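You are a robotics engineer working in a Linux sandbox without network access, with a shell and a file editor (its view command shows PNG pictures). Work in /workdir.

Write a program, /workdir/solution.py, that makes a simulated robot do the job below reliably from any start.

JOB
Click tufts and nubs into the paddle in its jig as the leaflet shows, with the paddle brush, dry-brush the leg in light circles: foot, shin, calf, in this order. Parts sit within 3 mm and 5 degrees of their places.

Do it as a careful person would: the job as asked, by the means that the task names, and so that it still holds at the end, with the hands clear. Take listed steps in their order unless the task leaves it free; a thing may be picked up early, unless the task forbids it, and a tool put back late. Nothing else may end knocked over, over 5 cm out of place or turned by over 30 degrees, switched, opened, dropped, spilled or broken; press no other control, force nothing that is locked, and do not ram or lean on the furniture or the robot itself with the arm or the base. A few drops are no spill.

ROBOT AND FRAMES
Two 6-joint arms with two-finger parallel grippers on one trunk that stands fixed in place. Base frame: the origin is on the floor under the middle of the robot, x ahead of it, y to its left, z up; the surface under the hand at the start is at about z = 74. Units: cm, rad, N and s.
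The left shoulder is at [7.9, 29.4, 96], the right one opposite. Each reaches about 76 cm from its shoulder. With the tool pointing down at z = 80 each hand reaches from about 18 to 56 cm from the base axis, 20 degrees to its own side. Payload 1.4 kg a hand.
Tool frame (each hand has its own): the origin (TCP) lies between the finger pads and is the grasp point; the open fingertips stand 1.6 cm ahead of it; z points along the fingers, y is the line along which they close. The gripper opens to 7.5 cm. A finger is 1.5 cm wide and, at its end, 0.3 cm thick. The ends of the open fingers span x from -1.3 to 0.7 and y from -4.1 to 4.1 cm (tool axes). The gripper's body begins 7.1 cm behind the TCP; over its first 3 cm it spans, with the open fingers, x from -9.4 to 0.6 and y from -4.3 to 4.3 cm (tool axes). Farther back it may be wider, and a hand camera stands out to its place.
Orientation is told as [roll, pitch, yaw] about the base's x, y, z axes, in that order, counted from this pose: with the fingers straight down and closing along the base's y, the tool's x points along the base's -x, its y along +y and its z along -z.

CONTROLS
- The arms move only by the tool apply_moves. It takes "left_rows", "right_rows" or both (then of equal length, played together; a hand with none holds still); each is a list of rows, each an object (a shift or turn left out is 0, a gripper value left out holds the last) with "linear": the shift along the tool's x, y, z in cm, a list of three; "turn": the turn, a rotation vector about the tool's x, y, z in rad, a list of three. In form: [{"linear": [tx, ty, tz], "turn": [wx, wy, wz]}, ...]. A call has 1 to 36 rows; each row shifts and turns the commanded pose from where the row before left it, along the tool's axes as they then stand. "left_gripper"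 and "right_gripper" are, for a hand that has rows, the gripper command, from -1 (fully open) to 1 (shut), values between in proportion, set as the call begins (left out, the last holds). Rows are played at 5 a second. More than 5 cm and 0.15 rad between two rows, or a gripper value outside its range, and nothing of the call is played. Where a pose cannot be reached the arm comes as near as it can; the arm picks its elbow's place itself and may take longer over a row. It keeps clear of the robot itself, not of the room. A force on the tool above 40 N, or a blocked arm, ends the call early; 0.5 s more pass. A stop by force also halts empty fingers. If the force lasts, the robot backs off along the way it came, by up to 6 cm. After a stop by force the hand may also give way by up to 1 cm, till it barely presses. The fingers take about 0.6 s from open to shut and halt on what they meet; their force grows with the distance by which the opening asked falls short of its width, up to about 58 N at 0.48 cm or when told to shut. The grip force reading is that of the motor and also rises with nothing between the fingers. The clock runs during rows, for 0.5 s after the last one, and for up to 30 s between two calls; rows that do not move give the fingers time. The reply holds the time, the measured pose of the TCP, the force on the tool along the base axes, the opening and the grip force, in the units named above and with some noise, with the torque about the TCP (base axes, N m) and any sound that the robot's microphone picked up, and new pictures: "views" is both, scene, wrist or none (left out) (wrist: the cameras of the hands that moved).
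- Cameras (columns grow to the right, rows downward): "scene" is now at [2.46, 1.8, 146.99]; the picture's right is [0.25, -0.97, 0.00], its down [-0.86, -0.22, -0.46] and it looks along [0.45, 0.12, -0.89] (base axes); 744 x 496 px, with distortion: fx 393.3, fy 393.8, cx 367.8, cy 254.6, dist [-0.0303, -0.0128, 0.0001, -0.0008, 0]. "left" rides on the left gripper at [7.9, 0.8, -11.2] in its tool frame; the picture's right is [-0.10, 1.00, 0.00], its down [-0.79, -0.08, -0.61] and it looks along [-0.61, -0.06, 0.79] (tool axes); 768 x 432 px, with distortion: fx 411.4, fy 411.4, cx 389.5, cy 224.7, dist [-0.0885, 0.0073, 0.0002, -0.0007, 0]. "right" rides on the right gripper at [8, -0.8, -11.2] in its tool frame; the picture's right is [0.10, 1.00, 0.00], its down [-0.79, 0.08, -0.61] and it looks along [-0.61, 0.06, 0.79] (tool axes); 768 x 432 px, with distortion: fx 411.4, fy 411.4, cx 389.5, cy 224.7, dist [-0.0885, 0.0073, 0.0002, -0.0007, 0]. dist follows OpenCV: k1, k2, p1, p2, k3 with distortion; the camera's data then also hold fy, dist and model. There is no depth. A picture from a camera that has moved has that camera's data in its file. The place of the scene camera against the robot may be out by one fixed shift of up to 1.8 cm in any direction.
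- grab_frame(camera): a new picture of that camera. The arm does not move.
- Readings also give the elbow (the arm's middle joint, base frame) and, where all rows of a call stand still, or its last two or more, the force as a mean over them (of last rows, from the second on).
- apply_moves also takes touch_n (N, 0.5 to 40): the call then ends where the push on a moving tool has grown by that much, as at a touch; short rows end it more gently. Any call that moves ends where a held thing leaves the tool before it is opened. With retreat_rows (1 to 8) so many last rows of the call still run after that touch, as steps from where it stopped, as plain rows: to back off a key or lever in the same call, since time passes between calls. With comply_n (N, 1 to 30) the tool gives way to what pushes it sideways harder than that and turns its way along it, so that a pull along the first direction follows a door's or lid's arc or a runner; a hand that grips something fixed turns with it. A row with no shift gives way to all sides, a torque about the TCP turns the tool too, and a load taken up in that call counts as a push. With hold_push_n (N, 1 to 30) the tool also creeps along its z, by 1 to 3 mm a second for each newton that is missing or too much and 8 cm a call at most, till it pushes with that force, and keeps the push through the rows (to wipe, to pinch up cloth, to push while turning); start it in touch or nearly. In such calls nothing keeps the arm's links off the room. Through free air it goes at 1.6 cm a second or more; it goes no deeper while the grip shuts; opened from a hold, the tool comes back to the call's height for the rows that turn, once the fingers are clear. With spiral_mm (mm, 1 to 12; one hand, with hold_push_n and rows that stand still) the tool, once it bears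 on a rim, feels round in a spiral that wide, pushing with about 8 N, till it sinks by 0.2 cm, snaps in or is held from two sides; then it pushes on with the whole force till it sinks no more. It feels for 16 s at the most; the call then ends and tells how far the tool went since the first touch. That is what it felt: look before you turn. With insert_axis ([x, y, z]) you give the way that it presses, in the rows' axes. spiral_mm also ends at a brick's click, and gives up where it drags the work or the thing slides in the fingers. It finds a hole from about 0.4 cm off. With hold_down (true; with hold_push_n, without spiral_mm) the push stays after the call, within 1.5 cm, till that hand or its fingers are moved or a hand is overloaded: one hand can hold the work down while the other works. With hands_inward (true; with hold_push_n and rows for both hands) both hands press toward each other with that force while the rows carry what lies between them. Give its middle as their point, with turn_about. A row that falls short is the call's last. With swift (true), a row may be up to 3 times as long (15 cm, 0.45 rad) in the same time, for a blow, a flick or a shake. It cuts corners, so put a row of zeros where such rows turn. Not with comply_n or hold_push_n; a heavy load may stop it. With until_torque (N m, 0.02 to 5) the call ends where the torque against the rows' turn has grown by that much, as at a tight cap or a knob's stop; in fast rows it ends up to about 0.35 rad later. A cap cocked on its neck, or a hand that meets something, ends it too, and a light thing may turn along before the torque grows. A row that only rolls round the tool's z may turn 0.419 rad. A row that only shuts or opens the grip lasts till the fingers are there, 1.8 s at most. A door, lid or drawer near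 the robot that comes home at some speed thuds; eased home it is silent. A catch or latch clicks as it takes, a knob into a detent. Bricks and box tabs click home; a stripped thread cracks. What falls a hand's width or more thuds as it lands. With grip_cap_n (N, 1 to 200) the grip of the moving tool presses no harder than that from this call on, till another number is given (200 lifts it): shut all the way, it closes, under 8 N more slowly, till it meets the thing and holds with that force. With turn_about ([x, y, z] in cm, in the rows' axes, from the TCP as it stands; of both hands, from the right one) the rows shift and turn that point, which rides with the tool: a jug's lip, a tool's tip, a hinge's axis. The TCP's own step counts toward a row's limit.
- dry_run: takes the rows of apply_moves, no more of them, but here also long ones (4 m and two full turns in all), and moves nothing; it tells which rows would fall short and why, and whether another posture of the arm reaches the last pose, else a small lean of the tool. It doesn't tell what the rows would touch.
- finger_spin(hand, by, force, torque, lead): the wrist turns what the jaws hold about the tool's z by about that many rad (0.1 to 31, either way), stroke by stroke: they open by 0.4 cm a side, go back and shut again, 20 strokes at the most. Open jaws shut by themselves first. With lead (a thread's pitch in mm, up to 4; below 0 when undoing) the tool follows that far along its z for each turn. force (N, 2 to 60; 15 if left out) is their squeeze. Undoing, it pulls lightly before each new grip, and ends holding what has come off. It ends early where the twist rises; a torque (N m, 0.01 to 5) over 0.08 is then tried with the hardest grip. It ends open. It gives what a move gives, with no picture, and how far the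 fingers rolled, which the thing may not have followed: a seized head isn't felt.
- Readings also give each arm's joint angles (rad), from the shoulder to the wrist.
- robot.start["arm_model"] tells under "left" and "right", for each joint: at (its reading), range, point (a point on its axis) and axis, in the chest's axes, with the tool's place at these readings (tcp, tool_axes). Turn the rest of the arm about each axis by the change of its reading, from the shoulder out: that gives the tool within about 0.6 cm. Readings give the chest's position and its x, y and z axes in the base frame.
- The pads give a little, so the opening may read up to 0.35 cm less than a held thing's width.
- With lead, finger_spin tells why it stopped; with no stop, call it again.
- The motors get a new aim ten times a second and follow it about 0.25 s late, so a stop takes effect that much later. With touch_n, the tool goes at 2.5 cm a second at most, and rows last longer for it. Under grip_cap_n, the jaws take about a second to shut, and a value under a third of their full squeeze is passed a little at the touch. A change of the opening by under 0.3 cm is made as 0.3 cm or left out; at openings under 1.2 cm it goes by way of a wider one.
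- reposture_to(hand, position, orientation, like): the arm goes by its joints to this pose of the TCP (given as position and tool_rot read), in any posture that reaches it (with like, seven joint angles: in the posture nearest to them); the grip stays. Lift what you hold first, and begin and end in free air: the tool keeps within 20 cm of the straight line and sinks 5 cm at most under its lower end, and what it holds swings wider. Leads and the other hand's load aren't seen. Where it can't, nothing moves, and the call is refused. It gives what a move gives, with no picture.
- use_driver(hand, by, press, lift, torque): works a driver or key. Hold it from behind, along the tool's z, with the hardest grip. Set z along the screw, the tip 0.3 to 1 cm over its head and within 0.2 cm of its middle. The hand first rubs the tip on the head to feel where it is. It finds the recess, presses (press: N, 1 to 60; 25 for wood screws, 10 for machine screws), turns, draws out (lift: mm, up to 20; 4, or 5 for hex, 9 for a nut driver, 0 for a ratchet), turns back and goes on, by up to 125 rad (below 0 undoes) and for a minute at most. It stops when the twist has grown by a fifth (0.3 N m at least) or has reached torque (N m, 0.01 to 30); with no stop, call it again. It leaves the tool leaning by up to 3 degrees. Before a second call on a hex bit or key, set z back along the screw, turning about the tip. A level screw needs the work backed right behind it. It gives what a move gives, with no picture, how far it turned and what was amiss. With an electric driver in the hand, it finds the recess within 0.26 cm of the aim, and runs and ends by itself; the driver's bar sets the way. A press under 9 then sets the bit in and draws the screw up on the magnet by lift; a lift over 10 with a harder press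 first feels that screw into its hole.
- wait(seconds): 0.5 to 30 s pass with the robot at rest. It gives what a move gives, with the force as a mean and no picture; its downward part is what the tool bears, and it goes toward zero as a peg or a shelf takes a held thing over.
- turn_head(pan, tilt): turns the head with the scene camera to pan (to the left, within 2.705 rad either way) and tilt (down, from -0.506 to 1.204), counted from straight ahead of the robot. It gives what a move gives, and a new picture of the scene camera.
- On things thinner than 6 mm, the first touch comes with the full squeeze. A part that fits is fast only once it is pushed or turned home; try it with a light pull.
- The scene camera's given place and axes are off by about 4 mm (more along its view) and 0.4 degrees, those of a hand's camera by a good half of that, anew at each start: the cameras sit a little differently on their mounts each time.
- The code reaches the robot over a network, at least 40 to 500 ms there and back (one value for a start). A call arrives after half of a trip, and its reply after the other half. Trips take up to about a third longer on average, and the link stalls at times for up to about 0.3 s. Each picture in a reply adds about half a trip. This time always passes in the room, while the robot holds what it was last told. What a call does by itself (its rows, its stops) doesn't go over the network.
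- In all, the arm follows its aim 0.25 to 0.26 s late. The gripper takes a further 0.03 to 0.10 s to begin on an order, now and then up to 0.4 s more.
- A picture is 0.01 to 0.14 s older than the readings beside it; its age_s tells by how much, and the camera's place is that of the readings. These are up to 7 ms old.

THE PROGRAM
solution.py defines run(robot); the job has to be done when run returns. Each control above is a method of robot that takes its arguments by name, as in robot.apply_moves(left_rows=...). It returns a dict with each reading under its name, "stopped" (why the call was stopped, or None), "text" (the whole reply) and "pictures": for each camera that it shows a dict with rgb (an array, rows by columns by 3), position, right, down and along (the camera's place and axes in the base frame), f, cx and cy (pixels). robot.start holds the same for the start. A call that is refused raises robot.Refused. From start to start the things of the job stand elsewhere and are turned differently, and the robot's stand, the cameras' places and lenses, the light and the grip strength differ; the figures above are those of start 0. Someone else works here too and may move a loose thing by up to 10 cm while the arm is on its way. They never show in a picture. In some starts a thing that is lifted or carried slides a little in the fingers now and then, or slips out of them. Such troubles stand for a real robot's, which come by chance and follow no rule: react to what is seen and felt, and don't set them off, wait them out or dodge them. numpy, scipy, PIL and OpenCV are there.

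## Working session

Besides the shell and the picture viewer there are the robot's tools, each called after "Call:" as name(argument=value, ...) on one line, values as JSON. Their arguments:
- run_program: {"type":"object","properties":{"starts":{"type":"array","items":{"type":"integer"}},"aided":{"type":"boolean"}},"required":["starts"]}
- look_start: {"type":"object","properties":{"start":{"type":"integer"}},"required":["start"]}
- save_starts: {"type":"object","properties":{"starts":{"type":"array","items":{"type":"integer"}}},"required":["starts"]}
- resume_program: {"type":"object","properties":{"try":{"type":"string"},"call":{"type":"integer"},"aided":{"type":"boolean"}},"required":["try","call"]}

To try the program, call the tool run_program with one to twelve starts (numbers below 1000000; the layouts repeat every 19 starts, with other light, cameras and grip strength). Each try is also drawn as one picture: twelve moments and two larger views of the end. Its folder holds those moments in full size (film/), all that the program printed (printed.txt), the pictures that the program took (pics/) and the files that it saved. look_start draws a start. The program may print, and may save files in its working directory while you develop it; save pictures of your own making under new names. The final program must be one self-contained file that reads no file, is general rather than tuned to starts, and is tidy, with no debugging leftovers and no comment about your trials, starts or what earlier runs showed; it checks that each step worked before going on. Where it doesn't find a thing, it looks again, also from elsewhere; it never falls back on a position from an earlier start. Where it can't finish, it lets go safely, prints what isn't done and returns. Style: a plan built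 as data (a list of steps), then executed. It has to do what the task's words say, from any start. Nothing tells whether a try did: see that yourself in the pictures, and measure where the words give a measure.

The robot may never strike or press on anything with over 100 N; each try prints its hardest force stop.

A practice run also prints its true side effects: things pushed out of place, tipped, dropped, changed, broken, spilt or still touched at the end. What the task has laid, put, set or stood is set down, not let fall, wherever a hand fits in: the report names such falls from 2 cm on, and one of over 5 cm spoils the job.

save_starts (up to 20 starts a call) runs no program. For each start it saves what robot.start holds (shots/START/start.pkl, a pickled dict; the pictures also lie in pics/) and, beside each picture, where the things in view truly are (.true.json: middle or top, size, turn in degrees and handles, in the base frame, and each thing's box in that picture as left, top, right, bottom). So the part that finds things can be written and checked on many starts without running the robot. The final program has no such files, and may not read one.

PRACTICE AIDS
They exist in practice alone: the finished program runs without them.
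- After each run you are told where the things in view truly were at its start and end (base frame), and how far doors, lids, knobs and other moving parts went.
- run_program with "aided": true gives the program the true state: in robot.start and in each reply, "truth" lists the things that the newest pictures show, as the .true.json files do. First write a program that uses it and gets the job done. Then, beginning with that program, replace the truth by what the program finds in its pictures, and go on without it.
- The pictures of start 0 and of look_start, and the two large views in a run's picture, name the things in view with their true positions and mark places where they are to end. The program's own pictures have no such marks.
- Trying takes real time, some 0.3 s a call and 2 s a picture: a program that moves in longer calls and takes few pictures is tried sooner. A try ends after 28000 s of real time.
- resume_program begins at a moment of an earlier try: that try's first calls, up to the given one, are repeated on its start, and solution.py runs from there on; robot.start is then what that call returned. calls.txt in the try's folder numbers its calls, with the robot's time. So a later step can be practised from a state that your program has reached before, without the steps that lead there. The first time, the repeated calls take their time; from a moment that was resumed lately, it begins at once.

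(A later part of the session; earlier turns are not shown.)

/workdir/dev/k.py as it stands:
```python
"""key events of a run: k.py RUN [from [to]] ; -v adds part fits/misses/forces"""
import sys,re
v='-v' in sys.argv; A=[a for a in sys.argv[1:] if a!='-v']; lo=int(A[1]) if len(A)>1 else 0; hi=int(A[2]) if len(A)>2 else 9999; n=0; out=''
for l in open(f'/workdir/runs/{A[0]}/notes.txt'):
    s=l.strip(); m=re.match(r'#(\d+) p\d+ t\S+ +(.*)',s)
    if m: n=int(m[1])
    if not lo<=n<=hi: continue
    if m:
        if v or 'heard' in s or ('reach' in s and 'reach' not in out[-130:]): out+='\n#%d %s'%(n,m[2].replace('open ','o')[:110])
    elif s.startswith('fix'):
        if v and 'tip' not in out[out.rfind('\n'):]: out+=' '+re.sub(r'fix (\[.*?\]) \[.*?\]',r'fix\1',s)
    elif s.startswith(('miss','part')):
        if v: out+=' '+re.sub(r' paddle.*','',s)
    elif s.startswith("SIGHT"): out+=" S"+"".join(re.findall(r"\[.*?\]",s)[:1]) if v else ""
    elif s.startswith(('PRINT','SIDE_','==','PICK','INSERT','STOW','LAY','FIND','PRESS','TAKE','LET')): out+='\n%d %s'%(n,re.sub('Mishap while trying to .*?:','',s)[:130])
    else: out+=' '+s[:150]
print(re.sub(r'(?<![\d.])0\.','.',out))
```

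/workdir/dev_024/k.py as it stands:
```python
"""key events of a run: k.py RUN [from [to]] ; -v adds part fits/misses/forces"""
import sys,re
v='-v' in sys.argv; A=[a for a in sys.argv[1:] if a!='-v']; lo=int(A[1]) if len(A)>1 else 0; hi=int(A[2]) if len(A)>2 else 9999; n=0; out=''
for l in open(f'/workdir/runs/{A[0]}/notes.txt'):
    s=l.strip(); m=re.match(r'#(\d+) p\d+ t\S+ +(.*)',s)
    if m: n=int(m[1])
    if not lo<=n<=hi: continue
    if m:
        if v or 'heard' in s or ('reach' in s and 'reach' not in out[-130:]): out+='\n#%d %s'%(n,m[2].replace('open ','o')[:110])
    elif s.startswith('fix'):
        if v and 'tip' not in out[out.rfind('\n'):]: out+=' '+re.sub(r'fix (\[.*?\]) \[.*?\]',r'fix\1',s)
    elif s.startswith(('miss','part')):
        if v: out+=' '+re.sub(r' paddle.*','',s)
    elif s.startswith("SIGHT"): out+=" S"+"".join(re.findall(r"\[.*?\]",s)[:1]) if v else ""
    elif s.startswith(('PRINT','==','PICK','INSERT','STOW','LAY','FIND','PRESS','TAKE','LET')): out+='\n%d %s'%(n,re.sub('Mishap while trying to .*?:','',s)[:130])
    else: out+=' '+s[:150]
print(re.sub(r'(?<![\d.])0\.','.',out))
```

Call:
run_program(starts=[113,116,117,112,115,39,40,46,48,55], aided=true)

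```text
start 113: the program ran to its end; ended at 689 s after 279 calls; force stops 0; side effects: none; picture: runs/028_start113/film.png
truly, at the start (base frame, cm): massage nub middle [32.0, -7.2, 77.2], turned -90.0 degrees; massage nub middle [39.5, -12.7, 77.2], turned -90.0 degrees; massage nub middle [47.0, 3.8, 77.2], turned -90.0 degrees; pale bristle tuft middle [32.0, 3.8, 77.5], turned -90.0 degrees; dark bristle tuft middle [39.5, -1.7, 77.5], turned -90.0 degrees; pale bristle tuft middle [47.0, -12.7, 77.5], turned -90.0 degrees; dark bristle tuft middle [32.0, -12.7, 77.5], turned -90.0 degrees; pale bristle tuft middle [39.5, -7.2, 77.5], turned -90.0 degrees; dark bristle tuft middle [47.0, -7.2, 77.5], turned -90.0 degrees; pale bristle tuft middle [47.0, -1.7, 77.5], turned -90.0 degrees; dark bristle tuft middle [32.0, -1.7, 77.5], turned -90.0 degrees; pale bristle tuft middle [39.5, 3.8, 77.5], turned -90.0 degrees; paddle brush middle [39.3, 15.3, 77.4], turned -90.0 degrees; practice leg middle [39.5, 44.3, 77.3], turned -90.0 degrees; brush work board middle [39.5, 23.8, 75.7], turned -90.0 degrees; purple face cloth middle [30.2, -36.6, 76.8], its own corners [[32.5, -25.3, 74.3], [36.1, -37.0, 74.5], [26.8, -48.0, 74.3], [36.6, -34.8, 78.6]], 21% lying open
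truly, at the end (base frame, cm): massage nub middle [48.7, 15.2, 78.8], turned -52.0 degrees; massage nub middle [44.3, 15.0, 78.8], turned -37.0 degrees; massage nub middle [46.5, 15.1, 78.8], turned -54.0 degrees; pale bristle tuft middle [51.4, 15.2, 79.1], turned -61.0 degrees; dark bristle tuft middle [45.3, 17.6, 79.1], turned -83.0 degrees; pale bristle tuft middle [43.2, 13.3, 79.1], turned -89.0 degrees; dark bristle tuft middle [50.0, 17.0, 79.1], turned -73.0 degrees; pale bristle tuft middle [47.7, 17.7, 79.1], turned -56.0 degrees; dark bristle tuft middle [45.5, 12.6, 79.1], turned -68.0 degrees; pale bristle tuft middle [43.1, 16.7, 79.1], turned -62.0 degrees; dark bristle tuft middle [50.1, 13.4, 79.1], turned -131.0 degrees; pale bristle tuft middle [47.8, 12.6, 79.1], turned -43.0 degrees; paddle brush middle [39.5, 14.9, 77.4], turned -89.0 degrees; practice leg middle [39.5, 44.3, 77.3], turned -90.0 degrees; purple face cloth middle [30.2, -36.6, 76.8], its own corners [[32.5, -25.3, 74.3], [36.1, -37.0, 74.5], [26.8, -48.0, 74.3], [36.6, -34.8, 78.6]], 21% lying open; rose soap pack middle [27.5, -59.5, 75.4], turned -87.0 degrees
Mishap while trying to turn the bristles down: stopped in row 6 (right hand): the held thing left the tool.
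Done.

start 116: the program ran to its end; ended at 710 s after 281 calls; force stops 0; side effects: none; picture: runs/028_start116/film.png
truly, at the start (base frame, cm): massage nub middle [42.0, -17.2, 77.2], turned -90.0 degrees; massage nub middle [49.5, -22.7, 77.2], turned -90.0 degrees; massage nub middle [57.0, -6.2, 77.2], turned -90.0 degrees; pale bristle tuft middle [42.0, -6.2, 77.5], turned -90.0 degrees; dark bristle tuft middle [49.5, -11.7, 77.5], turned -90.0 degrees; pale bristle tuft middle [57.0, -22.7, 77.5], turned -90.0 degrees; dark bristle tuft middle [42.0, -22.7, 77.5], turned -90.0 degrees; pale bristle tuft middle [49.5, -17.2, 77.5], turned -90.0 degrees; dark bristle tuft middle [57.0, -17.2, 77.5], turned -90.0 degrees; pale bristle tuft middle [57.0, -11.7, 77.5], turned -90.0 degrees; dark bristle tuft middle [42.0, -11.7, 77.5], turned -90.0 degrees; pale bristle tuft middle [49.5, -6.2, 77.5], turned -90.0 degrees; paddle brush middle [49.3, 5.3, 77.4], turned -90.0 degrees; practice leg middle [49.5, 34.3, 77.3], turned -90.0 degrees; brush work board middle [49.5, 13.8, 75.7], turned -90.0 degrees; purple face cloth middle [40.2, -46.6, 76.8], its own corners [[42.5, -35.3, 74.3], [46.1, -47.0, 74.5], [36.8, -58.0, 74.3], [46.6, -44.8, 78.6]], 21% lying open
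truly, at the end (base frame, cm): massage nub middle [58.6, 5.1, 78.8], turned -62.0 degrees; massage nub middle [54.2, 5.1, 78.8], turned -70.0 degrees; massage nub middle [56.4, 5.1, 78.8], turned -72.0 degrees; pale bristle tuft middle [61.3, 5.2, 79.1], turned -68.0 degrees; dark bristle tuft middle [60.0, 3.3, 79.1], turned -75.0 degrees; pale bristle tuft middle [53.1, 6.8, 79.1], turned 30.0 degrees; dark bristle tuft middle [59.9, 7.0, 79.1], turned -68.0 degrees; pale bristle tuft middle [57.8, 2.6, 79.1], turned -85.0 degrees; dark bristle tuft middle [55.4, 2.6, 79.1], turned -69.0 degrees; pale bristle tuft middle [53.1, 3.3, 79.1], turned -92.0 degrees; dark bristle tuft middle [55.3, 7.6, 79.1], turned -61.0 degrees; pale bristle tuft middle [57.7, 7.7, 79.1], turned -56.0 degrees; paddle brush middle [49.4, 5.0, 77.4], turned -89.0 degrees; practice leg middle [49.5, 34.3, 77.3], turned -90.0 degrees; purple face cloth middle [40.2, -46.6, 76.8], its own corners [[42.5, -35.3, 74.3], [46.1, -47.0, 74.5], [36.8, -58.0, 74.3], [46.6, -44.8, 78.6]], 21% lying open; rose soap pack middle [37.5, -69.5, 75.4], turned -87.0 degrees
Mishap while trying to click a pale part into the fourth left hole: stopped in row 7 (right hand): the held thing left the tool.
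Done.

start 117: the program ran to its end; ended at 645 s after 236 calls; force stops 0; side effects: none; picture: runs/028_start117/film.png
truly, at the start (base frame, cm): massage nub middle [32.0, -7.2, 77.2], turned -90.0 degrees; massage nub middle [39.5, -12.7, 77.2], turned -90.0 degrees; massage nub middle [47.0, 3.8, 77.2], turned -90.0 degrees; pale bristle tuft middle [32.0, 3.8, 77.5], turned -90.0 degrees; dark bristle tuft middle [39.5, -1.7, 77.5], turned -90.0 degrees; pale bristle tuft middle [47.0, -12.7, 77.5], turned -90.0 degrees; dark bristle tuft middle [32.0, -12.7, 77.5], turned -90.0 degrees; pale bristle tuft middle [39.5, -7.2, 77.5], turned -90.0 degrees; dark bristle tuft middle [47.0, -7.2, 77.5], turned -90.0 degrees; pale bristle tuft middle [47.0, -1.7, 77.5], turned -90.0 degrees; dark bristle tuft middle [32.0, -1.7, 77.5], turned -90.0 degrees; pale bristle tuft middle [39.5, 3.8, 77.5], turned -90.0 degrees; paddle brush middle [39.3, 15.3, 77.4], turned -90.0 degrees; practice leg middle [39.5, 44.3, 77.3], turned -90.0 degrees; brush work board middle [39.5, 23.8, 75.7], turned -90.0 degrees; purple face cloth middle [30.2, -36.6, 76.8], its own corners [[32.5, -25.3, 74.3], [36.1, -37.0, 74.5], [26.8, -48.0, 74.3], [36.6, -34.8, 78.6]], 21% lying open
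truly, at the end (base frame, cm): massage nub middle [48.8, 15.2, 78.8], turned -55.0 degrees; massage nub middle [44.4, 15.2, 78.8], turned -39.0 degrees; massage nub middle [46.6, 15.2, 78.8], turned -63.0 degrees; pale bristle tuft middle [51.5, 15.3, 79.1], turned -60.0 degrees; dark bristle tuft middle [45.5, 12.7, 79.1], turned -67.0 degrees; pale bristle tuft middle [43.2, 16.9, 79.1], turned -62.0 degrees; dark bristle tuft middle [50.1, 17.1, 79.1], turned -74.0 degrees; pale bristle tuft middle [47.8, 17.7, 79.1], turned -58.0 degrees; dark bristle tuft middle [45.4, 17.7, 79.1], turned -77.0 degrees; pale bristle tuft middle [43.3, 13.5, 79.1], turned -39.0 degrees; dark bristle tuft middle [50.1, 13.4, 79.1], turned -132.0 degrees; pale bristle tuft middle [47.9, 12.7, 79.1], turned -45.0 degrees; paddle brush middle [39.5, 15.2, 77.4], turned -90.0 degrees; practice leg middle [39.5, 44.3, 77.3], turned -90.0 degrees; purple face cloth middle [30.2, -36.6, 76.8], its own corners [[32.5, -25.3, 74.3], [36.1, -37.0, 74.5], [26.8, -48.0, 74.3], [36.6, -34.8, 78.6]], 21% lying open; rose soap pack middle [27.5, -59.5, 75.4], turned -87.0 degrees
Done.

start 112: the program ran to its end; ended at 605 s after 252 calls; force stops 0; side effects: none; picture: runs/028_start112/film.png
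truly, at the start (base frame, cm): massage nub middle [37.0, -12.2, 77.2], turned -90.0 degrees; massage nub middle [44.5, -17.7, 77.2], turned -90.0 degrees; massage nub middle [52.0, -1.2, 77.2], turned -90.0 degrees; pale bristle tuft middle [37.0, -1.2, 77.5], turned -90.0 degrees; dark bristle tuft middle [44.5, -6.7, 77.5], turned -90.0 degrees; pale bristle tuft middle [52.0, -17.7, 77.5], turned -90.0 degrees; dark bristle tuft middle [37.0, -17.7, 77.5], turned -90.0 degrees; pale bristle tuft middle [44.5, -12.2, 77.5], turned -90.0 degrees; dark bristle tuft middle [52.0, -12.2, 77.5], turned -90.0 degrees; pale bristle tuft middle [52.0, -6.7, 77.5], turned -90.0 degrees; dark bristle tuft middle [37.0, -6.7, 77.5], turned -90.0 degrees; pale bristle tuft middle [44.5, -1.2, 77.5], turned -90.0 degrees; paddle brush middle [44.3, 10.3, 77.4], turned -90.0 degrees; practice leg middle [41.1, 39.1, 77.3], turned -78.0 degrees; brush work board middle [44.5, 18.8, 75.7], turned -90.0 degrees; purple face cloth middle [35.3, -41.5, 76.8], its own corners [[37.5, -30.3, 74.3], [41.1, -42.0, 74.5], [31.8, -53.0, 74.3], [41.6, -39.8, 78.6]], 21% lying open
truly, at the end (base frame, cm): massage nub middle [53.6, 10.1, 78.8], turned -59.0 degrees; massage nub middle [49.2, 10.1, 78.8], turned -78.0 degrees; massage nub middle [51.4, 10.1, 78.8], turned -57.0 degrees; pale bristle tuft middle [52.7, 7.6, 79.1], turned -40.0 degrees; dark bristle tuft middle [50.3, 12.6, 79.1], turned -80.0 degrees; pale bristle tuft middle [48.1, 8.4, 79.1], turned -82.0 degrees; dark bristle tuft middle [55.0, 8.3, 79.1], turned 1.0 degrees; pale bristle tuft middle [56.3, 10.2, 79.1], turned -64.0 degrees; dark bristle tuft middle [50.3, 7.6, 79.1], turned -69.0 degrees; pale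 bristle tuft middle [48.1, 11.8, 79.1], turned -76.0 degrees; dark bristle tuft middle [54.9, 12.0, 79.1], turned -81.0 degrees; pale bristle tuft middle [52.7, 12.7, 79.1], turned -70.0 degrees; paddle brush middle [44.4, 10.0, 77.4], turned -89.0 degrees; practice leg middle [41.1, 39.1, 77.3], turned -78.0 degrees; purple face cloth middle [35.3, -41.5, 76.8], its own corners [[37.5, -30.3, 74.3], [41.1, -42.0, 74.5], [31.8, -53.0, 74.3], [41.6, -39.8, 78.6]], 21% lying open; rose soap pack middle [32.5, -64.5, 75.4], turned -87.0 degrees
Done.

start 115: the program ran to its end; ended at 753 s after 291 calls; force stops 0; side effects: none; picture: runs/028_start115/film.png
truly, at the start (base frame, cm): massage nub middle [42.0, -2.2, 77.2], turned -90.0 degrees; massage nub middle [49.5, -7.7, 77.2], turned -90.0 degrees; massage nub middle [57.0, 8.8, 77.2], turned -90.0 degrees; pale bristle tuft middle [42.0, 8.8, 77.5], turned -90.0 degrees; dark bristle tuft middle [49.5, 3.3, 77.5], turned -90.0 degrees; pale bristle tuft middle [57.0, -7.7, 77.5], turned -90.0 degrees; dark bristle tuft middle [42.0, -7.7, 77.5], turned -90.0 degrees; pale bristle tuft middle [49.5, -2.2, 77.5], turned -90.0 degrees; dark bristle tuft middle [57.0, -2.2, 77.5], turned -90.0 degrees; pale bristle tuft middle [57.0, 3.3, 77.5], turned -90.0 degrees; dark bristle tuft middle [42.0, 3.3, 77.5], turned -90.0 degrees; pale bristle tuft middle [49.5, 8.8, 77.5], turned -90.0 degrees; paddle brush middle [49.3, 20.3, 77.4], turned -90.0 degrees; practice leg middle [49.5, 49.3, 77.3], turned -90.0 degrees; purple face cloth middle [40.2, -31.6, 76.8], its own corners [[42.5, -20.3, 74.3], [46.1, -32.0, 74.5], [36.8, -43.0, 74.3], [46.6, -29.8, 78.6]], 21% lying open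; rose soap pack middle [37.5, -54.5, 75.4], turned -87.0 degrees
truly, at the end (base frame, cm): massage nub middle [56.5, 20.0, 78.8], turned -49.0 degrees; massage nub middle [54.3, 20.0, 78.8], turned -52.0 degrees; massage nub middle [58.7, 20.1, 78.8], turned -77.0 degrees; pale bristle tuft middle [57.8, 17.5, 79.1], turned -57.0 degrees; dark bristle tuft middle [55.3, 22.5, 79.1], turned -36.0 degrees; pale bristle tuft middle [53.1, 21.7, 79.1], turned -25.0 degrees; dark bristle tuft middle [55.4, 17.5, 79.1], turned -62.0 degrees; pale bristle tuft middle [53.2, 18.3, 79.1], turned -36.0 degrees; dark bristle tuft middle [60.0, 18.3, 79.1], turned -18.0 degrees; pale bristle tuft middle [61.4, 20.1, 79.1], turned -71.0 degrees; dark bristle tuft middle [60.0, 21.9, 79.1], turned -88.0 degrees; pale bristle tuft middle [57.7, 22.6, 79.1], turned -70.0 degrees; paddle brush middle [49.4, 19.9, 77.4], turned -89.0 degrees; practice leg middle [49.5, 49.3, 77.3], turned -90.0 degrees; rose soap pack middle [37.5, -54.5, 75.4], turned -87.0 degrees; purple face cloth middle [40.2, -31.6, 76.8], its own corners [[42.5, -20.3, 74.3], [46.1, -32.0, 74.5], [36.8, -43.0, 74.3], [46.6, -29.8, 78.6]], 21% lying open
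Mishap while trying to click a pale part into the fourth left hole: the part sits askew in the fingers.
Done.

start 39: the program ran to its end; ended at 662 s after 271 calls; force stops 0; side effects: none; picture: runs/028_start39/film.png
truly, at the start (base frame, cm): massage nub middle [42.0, -2.2, 77.2], turned -90.0 degrees; massage nub middle [49.5, -7.7, 77.2], turned -90.0 degrees; massage nub middle [57.0, 8.8, 77.2], turned -90.0 degrees; pale bristle tuft middle [42.0, 8.8, 77.5], turned -90.0 degrees; dark bristle tuft middle [49.5, 3.3, 77.5], turned -90.0 degrees; pale bristle tuft middle [57.0, -7.7, 77.5], turned -90.0 degrees; dark bristle tuft middle [42.0, -7.7, 77.5], turned -90.0 degrees; pale bristle tuft middle [49.5, -2.2, 77.5], turned -90.0 degrees; dark bristle tuft middle [57.0, -2.2, 77.5], turned -90.0 degrees; pale bristle tuft middle [57.0, 3.3, 77.5], turned -90.0 degrees; dark bristle tuft middle [42.0, 3.3, 77.5], turned -90.0 degrees; pale bristle tuft middle [49.5, 8.8, 77.5], turned -90.0 degrees; paddle brush middle [49.3, 20.3, 77.4], turned -90.0 degrees; practice leg middle [49.5, 49.3, 77.3], turned -90.0 degrees; purple face cloth middle [40.3, -31.5, 76.8], its own corners [[42.5, -20.3, 74.3], [46.1, -32.0, 74.5], [36.8, -42.9, 74.3], [46.6, -29.8, 78.6]], 21% lying open; rose soap pack middle [37.5, -54.5, 75.4], turned -87.0 degrees
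truly, at the end (base frame, cm): massage nub middle [56.4, 20.1, 78.8], turned -51.0 degrees; massage nub middle [54.2, 20.1, 78.8], turned -53.0 degrees; massage nub middle [58.6, 20.1, 78.8], turned -78.0 degrees; pale bristle tuft middle [57.7, 17.6, 79.1], turned -58.0 degrees; dark bristle tuft middle [55.3, 22.6, 79.1], turned -37.0 degrees; pale bristle tuft middle [53.1, 21.8, 79.1], turned -59.0 degrees; dark bristle tuft middle [55.3, 17.6, 79.1], turned -64.0 degrees; pale bristle tuft middle [53.1, 18.4, 79.1], turned -38.0 degrees; dark bristle tuft middle [59.9, 18.3, 79.1], turned -18.0 degrees; pale bristle tuft middle [61.3, 20.1, 79.1], turned -73.0 degrees; dark bristle tuft middle [59.9, 21.9, 79.1], turned -97.0 degrees; pale bristle tuft middle [57.7, 22.6, 79.1], turned -71.0 degrees; paddle brush middle [49.4, 20.1, 77.4], turned -90.0 degrees; practice leg middle [49.5, 49.3, 77.3], turned -90.0 degrees; rose soap pack middle [37.5, -54.5, 75.4], turned -87.0 degrees; purple face cloth middle [40.3, -31.5, 76.8], its own corners [[42.5, -20.3, 74.3], [46.1, -32.0, 74.5], [36.8, -42.9, 74.3], [46.6, -29.8, 78.6]], 21% lying open
Mishap while trying to click a pale part into the fourth left hole: the part sits askew in the fingers.
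Done.

start 40: the program ran to its end; ended at 261 s after 101 calls; force stops 0; side effects: bb paddle on the floor; bb nub0 on the floor; bb nub2 on the floor; picture: runs/028_start40/film.png
truly, at the start (base frame, cm): massage nub middle [42.0, -17.2, 77.2], turned -90.0 degrees; massage nub middle [49.5, -22.7, 77.2], turned -90.0 degrees; massage nub middle [57.0, -6.2, 77.2], turned -90.0 degrees; pale bristle tuft middle [42.0, -6.2, 77.5], turned -90.0 degrees; dark bristle tuft middle [49.5, -11.7, 77.5], turned -90.0 degrees; pale bristle tuft middle [57.0, -22.7, 77.5], turned -90.0 degrees; dark bristle tuft middle [42.0, -22.7, 77.5], turned -90.0 degrees; pale bristle tuft middle [49.5, -17.2, 77.5], turned -90.0 degrees; dark bristle tuft middle [57.0, -17.2, 77.5], turned -90.0 degrees; pale bristle tuft middle [57.0, -11.7, 77.5], turned -90.0 degrees; dark bristle tuft middle [42.0, -11.7, 77.5], turned -90.0 degrees; pale bristle tuft middle [49.5, -6.2, 77.5], turned -90.0 degrees; paddle brush middle [49.3, 5.3, 77.4], turned -90.0 degrees; practice leg middle [49.5, 34.3, 77.3], turned -90.0 degrees; purple face cloth middle [40.3, -46.5, 76.8], its own corners [[42.5, -35.3, 74.3], [46.1, -47.0, 74.5], [36.8, -57.9, 74.3], [46.6, -44.8, 78.6]], 21% lying open; brush work board middle [49.5, 13.8, 75.7], turned -90.0 degrees
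truly, at the end (base frame, cm): massage nub middle [49.5, -22.7, 77.2], turned -90.0 degrees; massage nub middle [40.5, 10.5, 0.7], turned -23.0 degrees; pale bristle tuft middle [42.0, -6.2, 77.5], turned -90.0 degrees; dark bristle tuft middle [49.5, -11.7, 77.5], turned -90.0 degrees; pale bristle tuft middle [57.0, -22.7, 77.5], turned -90.0 degrees; dark bristle tuft middle [42.0, -22.7, 77.5], turned -90.0 degrees; pale bristle tuft middle [49.5, -17.2, 77.5], turned -90.0 degrees; dark bristle tuft middle [57.0, -17.2, 77.5], turned -90.0 degrees; pale bristle tuft middle [57.0, -11.7, 77.5], turned -90.0 degrees; dark bristle tuft middle [40.1, -12.0, 77.4], turned -77.0 degrees; pale bristle tuft middle [49.5, -6.2, 77.5], turned -90.0 degrees; paddle brush middle [24.9, 16.9, 2.0], turned 66.0 degrees; practice leg middle [49.5, 34.3, 77.3], turned -90.0 degrees; purple face cloth middle [40.3, -46.5, 76.8], its own corners [[42.5, -35.3, 74.3], [46.1, -47.0, 74.5], [36.8, -57.9, 74.3], [46.6, -44.8, 78.6]], 21% lying open; rose soap pack middle [37.5, -69.5, 75.4], turned -87.0 degrees; hair oil box middle [46.5, -70.5, 75.7], turned -94.0 degrees
Mishap while trying to click a nub part into the middle hole: the hand camera doesn't find the board.
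Mishap while trying to click a nub part into the middle hole: the hand camera doesn't find the board.
Mishap while trying to click a nub part into the middle hole: the head camera doesn't find what it looks for.
Mishap while trying to click a nub part into the middle hole: the hand camera doesn't find the board.
Mishap while trying to click a nub part into the middle hole: the head camera doesn't find what it looks for.
Mishap while trying to click a nub part into the middle hole: the hand camera doesn't find the board.
Not done: click a nub part into the middle hole; click a nub part into the middle near hole; click a pale part into the tip hole; click a dark part into the first right hole; click a dark part into the first left hole; click a dark part into the third right hole; click a dark part into the third left hole; click a pale part into the second right hole; click a pale part into the second left hole; click a pale part into the fourth right hole; click a pale part into the fourth left hole; see where the leg lies now; take the brush; turn the bristles down; brush the foot; brush the shin; brush the calf; turn the bristles up; put the brush back; take the hands away.

start 46: the program ran to its end; ended at 593 s after 234 calls; force stops 0; side effects: none; picture: runs/028_start46/film.png
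truly, at the start (base frame, cm): massage nub middle [37.0, 2.8, 77.2], turned -90.0 degrees; massage nub middle [44.5, -2.7, 77.2], turned -90.0 degrees; massage nub middle [52.0, 13.8, 77.2], turned -90.0 degrees; pale bristle tuft middle [37.0, 13.8, 77.5], turned -90.0 degrees; dark bristle tuft middle [44.5, 8.3, 77.5], turned -90.0 degrees; pale bristle tuft middle [52.0, -2.7, 77.5], turned -90.0 degrees; dark bristle tuft middle [37.0, -2.7, 77.5], turned -90.0 degrees; pale bristle tuft middle [44.5, 2.8, 77.5], turned -90.0 degrees; dark bristle tuft middle [52.0, 2.8, 77.5], turned -90.0 degrees; pale bristle tuft middle [52.0, 8.3, 77.5], turned -90.0 degrees; dark bristle tuft middle [37.0, 8.3, 77.5], turned -90.0 degrees; pale bristle tuft middle [44.5, 13.8, 77.5], turned -90.0 degrees; paddle brush middle [44.3, 25.3, 77.4], turned -90.0 degrees; practice leg middle [44.5, 54.3, 77.3], turned -90.0 degrees; rose soap pack middle [32.5, -49.5, 75.4], turned -87.0 degrees; brush work board middle [44.5, 33.8, 75.7], turned -90.0 degrees
truly, at the end (base frame, cm): massage nub middle [53.8, 25.1, 78.8], turned -54.0 degrees; massage nub middle [51.6, 25.1, 78.8], turned -48.0 degrees; massage nub middle [49.4, 25.1, 78.8], turned -70.0 degrees; pale bristle tuft middle [56.5, 25.2, 79.1], turned -68.0 degrees; dark bristle tuft middle [50.5, 22.6, 79.1], turned -83.0 degrees; pale bristle tuft middle [48.2, 26.8, 79.1], turned -71.0 degrees; dark bristle tuft middle [55.1, 27.0, 79.1], turned -75.0 degrees; pale bristle tuft middle [52.8, 27.7, 79.1], turned -56.0 degrees; dark bristle tuft middle [50.4, 27.6, 79.1], turned -40.0 degrees; pale bristle tuft middle [48.2, 23.4, 79.1], turned -52.0 degrees; dark bristle tuft middle [55.1, 23.3, 79.1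], turned -12.0 degrees; pale bristle tuft middle [52.8, 22.6, 79.1], turned -62.0 degrees; paddle brush middle [44.5, 25.1, 77.4], turned -90.0 degrees; practice leg middle [44.5, 54.3, 77.3], turned -90.0 degrees; rose soap pack middle [32.5, -49.5, 75.4], turned -87.0 degrees; foot cream pot middle [32.0, -60.8, 75.9], turned -80.0 degrees
Done.

start 48: the program ran to its end; ended at 259 s after 85 calls; force stops 0; side effects: none; picture: runs/028_start48/film.png
truly, at the start (base frame, cm): massage nub middle [42.0, -17.2, 77.2], turned -90.0 degrees; massage nub middle [49.5, -22.7, 77.2], turned -90.0 degrees; massage nub middle [57.0, -6.2, 77.2], turned -90.0 degrees; pale bristle tuft middle [42.0, -6.2, 77.5], turned -90.0 degrees; dark bristle tuft middle [49.5, -11.7, 77.5], turned -90.0 degrees; pale bristle tuft middle [57.0, -22.7, 77.5], turned -90.0 degrees; dark bristle tuft middle [42.0, -22.7, 77.5], turned -90.0 degrees; pale bristle tuft middle [49.5, -17.2, 77.5], turned -90.0 degrees; dark bristle tuft middle [57.0, -17.2, 77.5], turned -90.0 degrees; pale bristle tuft middle [57.0, -11.7, 77.5], turned -90.0 degrees; dark bristle tuft middle [42.0, -11.7, 77.5], turned -90.0 degrees; pale bristle tuft middle [49.5, -6.2, 77.5], turned -90.0 degrees; paddle brush middle [49.3, 5.3, 77.4], turned -90.0 degrees; practice leg middle [49.5, 34.3, 77.3], turned -90.0 degrees; purple face cloth middle [40.2, -46.6, 76.8], its own corners [[42.5, -35.3, 74.3], [46.1, -47.0, 74.5], [36.8, -58.0, 74.3], [46.6, -44.8, 78.6]], 21% lying open; brush work board middle [49.5, 13.8, 75.7], turned -90.0 degrees
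truly, at the end (base frame, cm): massage nub middle [42.7, -1.7, 78.7], turned -86.0 degrees; massage nub middle [46.7, -15.7, 77.3], turned -130.0 degrees; massage nub middle [40.7, -0.9, 78.5], turned -88.0 degrees; pale bristle tuft middle [42.0, -6.3, 77.5], turned -90.0 degrees; dark bristle tuft middle [49.5, -11.7, 77.5], turned -90.0 degrees; pale bristle tuft middle [57.0, -22.7, 77.5], turned -90.0 degrees; dark bristle tuft middle [42.0, -22.7, 77.5], turned -90.0 degrees; pale bristle tuft middle [49.5, -17.2, 77.5], turned -90.0 degrees; dark bristle tuft middle [57.0, -17.2, 77.5], turned -90.0 degrees; pale bristle tuft middle [57.0, -11.7, 77.5], turned -90.0 degrees; dark bristle tuft middle [42.0, -11.7, 77.5], turned -90.0 degrees; pale bristle tuft middle [49.5, -6.2, 77.5], turned -90.0 degrees; paddle brush middle [34.2, 1.4, 76.5], turned -113.0 degrees; practice leg middle [49.5, 34.3, 77.3], turned -90.0 degrees; purple face cloth middle [40.2, -46.6, 76.8], its own corners [[42.5, -35.3, 74.3], [46.1, -47.0, 74.5], [36.8, -58.0, 74.3], [46.6, -44.8, 78.6]], 21% lying open; rose soap pack middle [37.5, -69.5, 75.4], turned -87.0 degrees
Mishap while trying to click a nub part into the middle near hole: the hand camera doesn't find the board.
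Mishap while trying to click a nub part into the middle near hole: the brush lies so that the hand can't take it.
Mishap while trying to click a nub part into the middle near hole: the brush lies so that the hand can't take it.
Mishap while trying to click a nub part into the middle near hole: the brush lies so that the hand can't take it.
Mishap while trying to click a nub part into the middle near hole: the brush lies so that the hand can't take it.
Mishap while trying to click a nub part into the middle near hole: the brush lies so that the hand can't take it.
Not done: click a nub part into the middle near hole; click a pale part into the tip hole; click a dark part into the first right hole; click a dark part into the first left hole; click a dark part into the third right hole; click a dark part into the third left hole; click a pale part into the second right hole; click a pale part into the second left hole; click a pale part into the fourth right hole; click a pale part into the fourth left hole; see where the leg lies now; take the brush; turn the bristles down; brush the foot; brush the shin; brush the calf; turn the bristles up; put the brush back; take the hands away.

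start 55: the program ran to its end; ended at 647 s after 262 calls; force stops 0; side effects: none; picture: runs/028_start55/film.png
truly, at the start (base frame, cm): massage nub middle [37.0, -12.2, 77.2], turned -90.0 degrees; massage nub middle [44.5, -17.7, 77.2], turned -90.0 degrees; massage nub middle [52.0, -1.2, 77.2], turned -90.0 degrees; pale bristle tuft middle [37.0, -1.2, 77.5], turned -90.0 degrees; dark bristle tuft middle [44.5, -6.7, 77.5], turned -90.0 degrees; pale bristle tuft middle [52.0, -17.7, 77.5], turned -90.0 degrees; dark bristle tuft middle [37.0, -17.7, 77.5], turned -90.0 degrees; pale bristle tuft middle [44.5, -12.2, 77.5], turned -90.0 degrees; dark bristle tuft middle [52.0, -12.2, 77.5], turned -90.0 degrees; pale bristle tuft middle [52.0, -6.7, 77.5], turned -90.0 degrees; dark bristle tuft middle [37.0, -6.7, 77.5], turned -90.0 degrees; pale bristle tuft middle [44.5, -1.2, 77.5], turned -90.0 degrees; paddle brush middle [44.3, 10.3, 77.4], turned -90.0 degrees; practice leg middle [41.1, 39.1, 77.3], turned -78.0 degrees; brush work board middle [44.5, 18.8, 75.7], turned -90.0 degrees; purple face cloth middle [35.2, -41.6, 76.8], its own corners [[37.5, -30.3, 74.3], [41.1, -42.0, 74.5], [31.8, -53.0, 74.3], [41.6, -39.8, 78.6]], 21% lying open
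truly, at the end (base frame, cm): massage nub middle [53.7, 10.1, 78.8], turned -58.0 degrees; massage nub middle [49.3, 10.0, 78.8], turned -77.0 degrees; massage nub middle [51.5, 10.0, 78.8], turned -56.0 degrees; pale bristle tuft middle [52.8, 7.5, 79.1], turned -40.0 degrees; dark bristle tuft middle [50.3, 12.5, 79.1], turned -79.0 degrees; pale bristle tuft middle [48.2, 8.3, 79.1], turned -75.0 degrees; dark bristle tuft middle [55.0, 8.3, 79.1], turned 3.0 degrees; pale bristle tuft middle [56.4, 10.1, 79.1], turned -62.0 degrees; dark bristle tuft middle [50.4, 7.5, 79.1], turned -68.0 degrees; pale bristle tuft middle [48.1, 11.7, 79.1], turned -76.0 degrees; dark bristle tuft middle [55.0, 11.9, 79.1], turned -81.0 degrees; pale bristle tuft middle [52.7, 12.6, 79.1], turned -69.0 degrees; paddle brush middle [44.4, 9.9, 77.4], turned -89.0 degrees; practice leg middle [41.1, 39.1, 77.3], turned -78.0 degrees; purple face cloth middle [35.2, -41.6, 76.8], its own corners [[37.5, -30.3, 74.3], [41.1, -42.0, 74.5], [31.8, -53.0, 74.3], [41.6, -39.8, 78.6]], 21% lying open; rose soap pack middle [32.5, -64.5, 75.4], turned -87.0 degrees
Done.
```

```bash
cd /workdir; cp -r dev dev_028; ls; ls runs | tail -12; python3 dev/k.py 028_start40 20 70 -v | cut -c1-260
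```

```text
dev
dev_016
dev_024
dev_028
old
pics
runs
shots
solution.py
start0
v
027_start1
027_start2
028_start112
028_start113
028_start115
028_start116
028_start117
028_start39
028_start40
028_start46
028_start48
028_start55

#20 grab_frame part nub .39 [-.15 .11 -.21 -.09 .06 -.05] SIDE [-.35 -.01 -.14 .11 -18.31 -.01]
#21 L1 o1.73 F[5.0, -4.6, .6] heard: thud
#22 L6 o1.73 F[-1.9, 1.0, -2.5] heard: thud, thud
22 == click a nub part into the middle hole
22 PICK left nub [.70 -11.50 75.90] [.00 .64 1.40]
#23 L17 o3.02 F[.3, .6, 1.6] fix[-.07 .22 -.43] tip [.60 -11.17 79.56] sup .58 part nub 1.0 [-.05 .03 -.00 .00 .00 .00] miss [.11 -.35 -2.20]
#24 L10 o3.02 F[-5.5, 5.2, 1.1] fix[.03 .05 -.00] tip [.84 -11.45 77.30] sup .52 miss [-.13 -.07 .06]
#25 L2 o1.16 F[-7.3, 5.6, 1.5] fix[-.03 -.06 -.03] tip [.81 -11.63 77.32] sup .5 part nub .43 [-.01 -.01 .00 .13 .05 -.07] part nub .44 [-.01 -.01 .00 .34 -.24 -.05]
25 INSERT 78.2 [-.55 .22 80.17] [.01 .63]
#26 L21 o1.16 F[-.8, .3, 1.0] LOOK FAILED .33
#27 L4 o1.16 F[.0, .9, -2.3] LOOK FAILED .33
27 PRINT  the hand camera doesn't find the board. RECOVER
#28 R1 o7.51 F[-.7, 1.4, -1.1]
#29 L6 o1.16 F[-.6, -.1, -1.4]
#30 L12 o1.16 F[-2.7, -.9, -1.3]
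#31 turn_head
31 == click a nub part into the middle hole
31 TAKE_BRUSH
31 FIND_STRAY_BRUSH
#32 turn_head S[-8.75 12.23 80.77]
#33 L10 o7.51 F[-3.4, .5, -2.1] heard: thud, thud fix[-.04 -.06 .30] tip [-16.03 15.08 89.17] sup .88 BRUSH False .29 [.00 .00 -.00 .00 .00 .00] TRUTH [24.9, 16.9, 2.0] 154 [-1.2, 5.2] dir [.90 -.43 .05] mine [-1.88 12.65 79.00] 180.0 [-1.00 .01 -.00]
#34 L9 o7.51 F[-2.3, -.8, -1.8]
#35 turn_head S[-8.65 12.41 80.77]
#36 L10 o7.51 F[-3.5, 1.3, -.2] fix[-.10 .03 .08] tip [-16.07 15.13 88.95] sup .88 BRUSH False .27 [.00 .00 -.00 .00 .00 .00] TRUTH [24.9, 16.9, 2.0] 154 [-1.2, 5.2] dir [.90 -.43 .05] mine [-1.84 12.87 79.00] 180.0 [-1.00 -.03 -.00]
#37 L9 o7.51 F[-2.9, -1.8, -1.8]
#38 turn_head S[-8.88 12.25 80.77]
#39 L5 o7.51 F[-.7, .1, 1.6] LOOK FAILED .0
#40 L6 o7.51 F[2.6, .8, .4] LOOK FAILED .0
40 PRINT  the hand camera doesn't find the board. RECOVER
#41 R1 o7.51 F[-.7, -.7, -.2]
#42 L4 o7.51 F[-.2, -1.1, -1.6]
#43 turn_head
43 == click a nub part into the middle hole
43 TAKE_BRUSH
43 FIND_STRAY_BRUSH
#44 turn_head S[-8.69 37.31 80.77]
#45 L10 o7.51 F[-3.7, 1.5, -.2] fix[.16 -.02 -.09] tip [-15.78 14.94 88.89] sup .89 BRUSH False .25 [.00 .00 .00 .00 .00 .00] TRUTH [24.9, 16.9, 2.0] 154 [-1.2, 5.2] dir [.90 -.43 .05] mine [-1.91 12.64 79.00] 180.0 [-1.00 .01 .00]
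#46 L9 o7.51 F[-2.2, -1.2, -2.4]
#47 turn_head S[-8.51 37.40 80.77]
#48 L10 o7.51 F[-3.0, .5, .4] fix[-.14 .00 .03] tip [-15.95 15.10 88.97] sup .88 BRUSH False .27 [.00 -.00 .00 .00 .00 .00] TRUTH [24.9, 16.9, 2.0] 154 [-1.2, 5.2] dir [.90 -.43 .05] mine [-1.79 12.85 79.00] 180.0 [-1.00 -.04 .00]
#49 L9 o7.51 F[-3.3, -1.7, -1.3]
#50 turn_head S[-8.55 37.33 80.77]
#51 L10 o7.51 F[-3.5, .9, -.8] fix[.08 -.03 -.05] tip [-15.84 15.22 88.84] sup .89 BRUSH False .25 [-.00 .00 .00 .00 .00 .00] TRUTH [24.9, 16.9, 2.0] 154 [-1.2, 5.2] dir [.90 -.43 .05] mine [-1.88 12.78 79.00] 180.0 [-1.00 -.00 .00]
#52 L9 o7.51 F[-2.2, -1.7, -2.0]
#53 turn_head
#54 turn_head S[-7.39 10.62 80.77]
#55 L9 o7.51 F[-4.2, 1.8, .0] fix[.08 .02 -.04] tip [-12.63 18.49 88.81] sup .91 BRUSH False .22 [.00 -.00 -.00 .00 .00 .00] TRUTH [24.9, 16.9, 2.0] 154 [-1.2, 5.2] dir [.90 -.43 .05] mine [-1.73 21.12 79.00] 180.0 [-.18 -.98 .00]
#56 L9 o7.51 F[.0, .1, -2.1]
#57 turn_head
#58 turn_head S[-8.74 37.33 80.77]
#59 L10 o7.51 F[-5.4, 1.0, -1.2] fix[-.04 .01 .03] tip [-15.88 15.31 88.82] sup .9 BRUSH False .29 [.00 .00 -.00 .00 .00 .00] TRUTH [24.9, 16.9, 2.0] 154 [-1.2, 5.2] dir [.90 -.43 .05] mine [-1.84 12.90 79.00] 180.0 [-1.00 -.03 -.00]
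#60 L9 o7.51 F[-1.2, -1.7, -1.2]
60 PRINT  the head camera doesn't find what it looks for. RECOVER
#61 R1 o7.51 F[.4, -.1, -.2]
#62 turn_head
62 == click a nub part into the middle hole
62 TAKE_BRUSH
62 FIND_STRAY_BRUSH
#63 turn_head S[-8.49 37.47 80.77]
#64 L10 o7.51 F[-3.6, 1.6, -.5] fix[-.02 -.04 .02] tip [-15.92 15.18 89.03] sup .89 BRUSH False .27 [-.00 .00 .00 .00 .00 .00] TRUTH [24.9, 16.9, 2.0] 154 [-1.2, 5.2] dir [.90 -.43 .05] mine [-1.84 12.99 79.00] 180.0 [-1.00 -.04 .00]
#65 L9 o7.51 F[-2.2, -1.4, -1.1]
#66 turn_head S[-8.62 37.11 80.77]
#67 L5 o7.51 F[-.6, .2, 1.5] LOOK FAILED .0
#68 L6 o7.51 F[3.2, -.3, .6] LOOK FAILED .74
68 PRINT  the hand camera doesn't find the board. RECOVER
#69 R1 o7.51 F[.0, -.3, -.1]
#70 L4 o7.51 F[-2.1, -1.9, -1.6]
```

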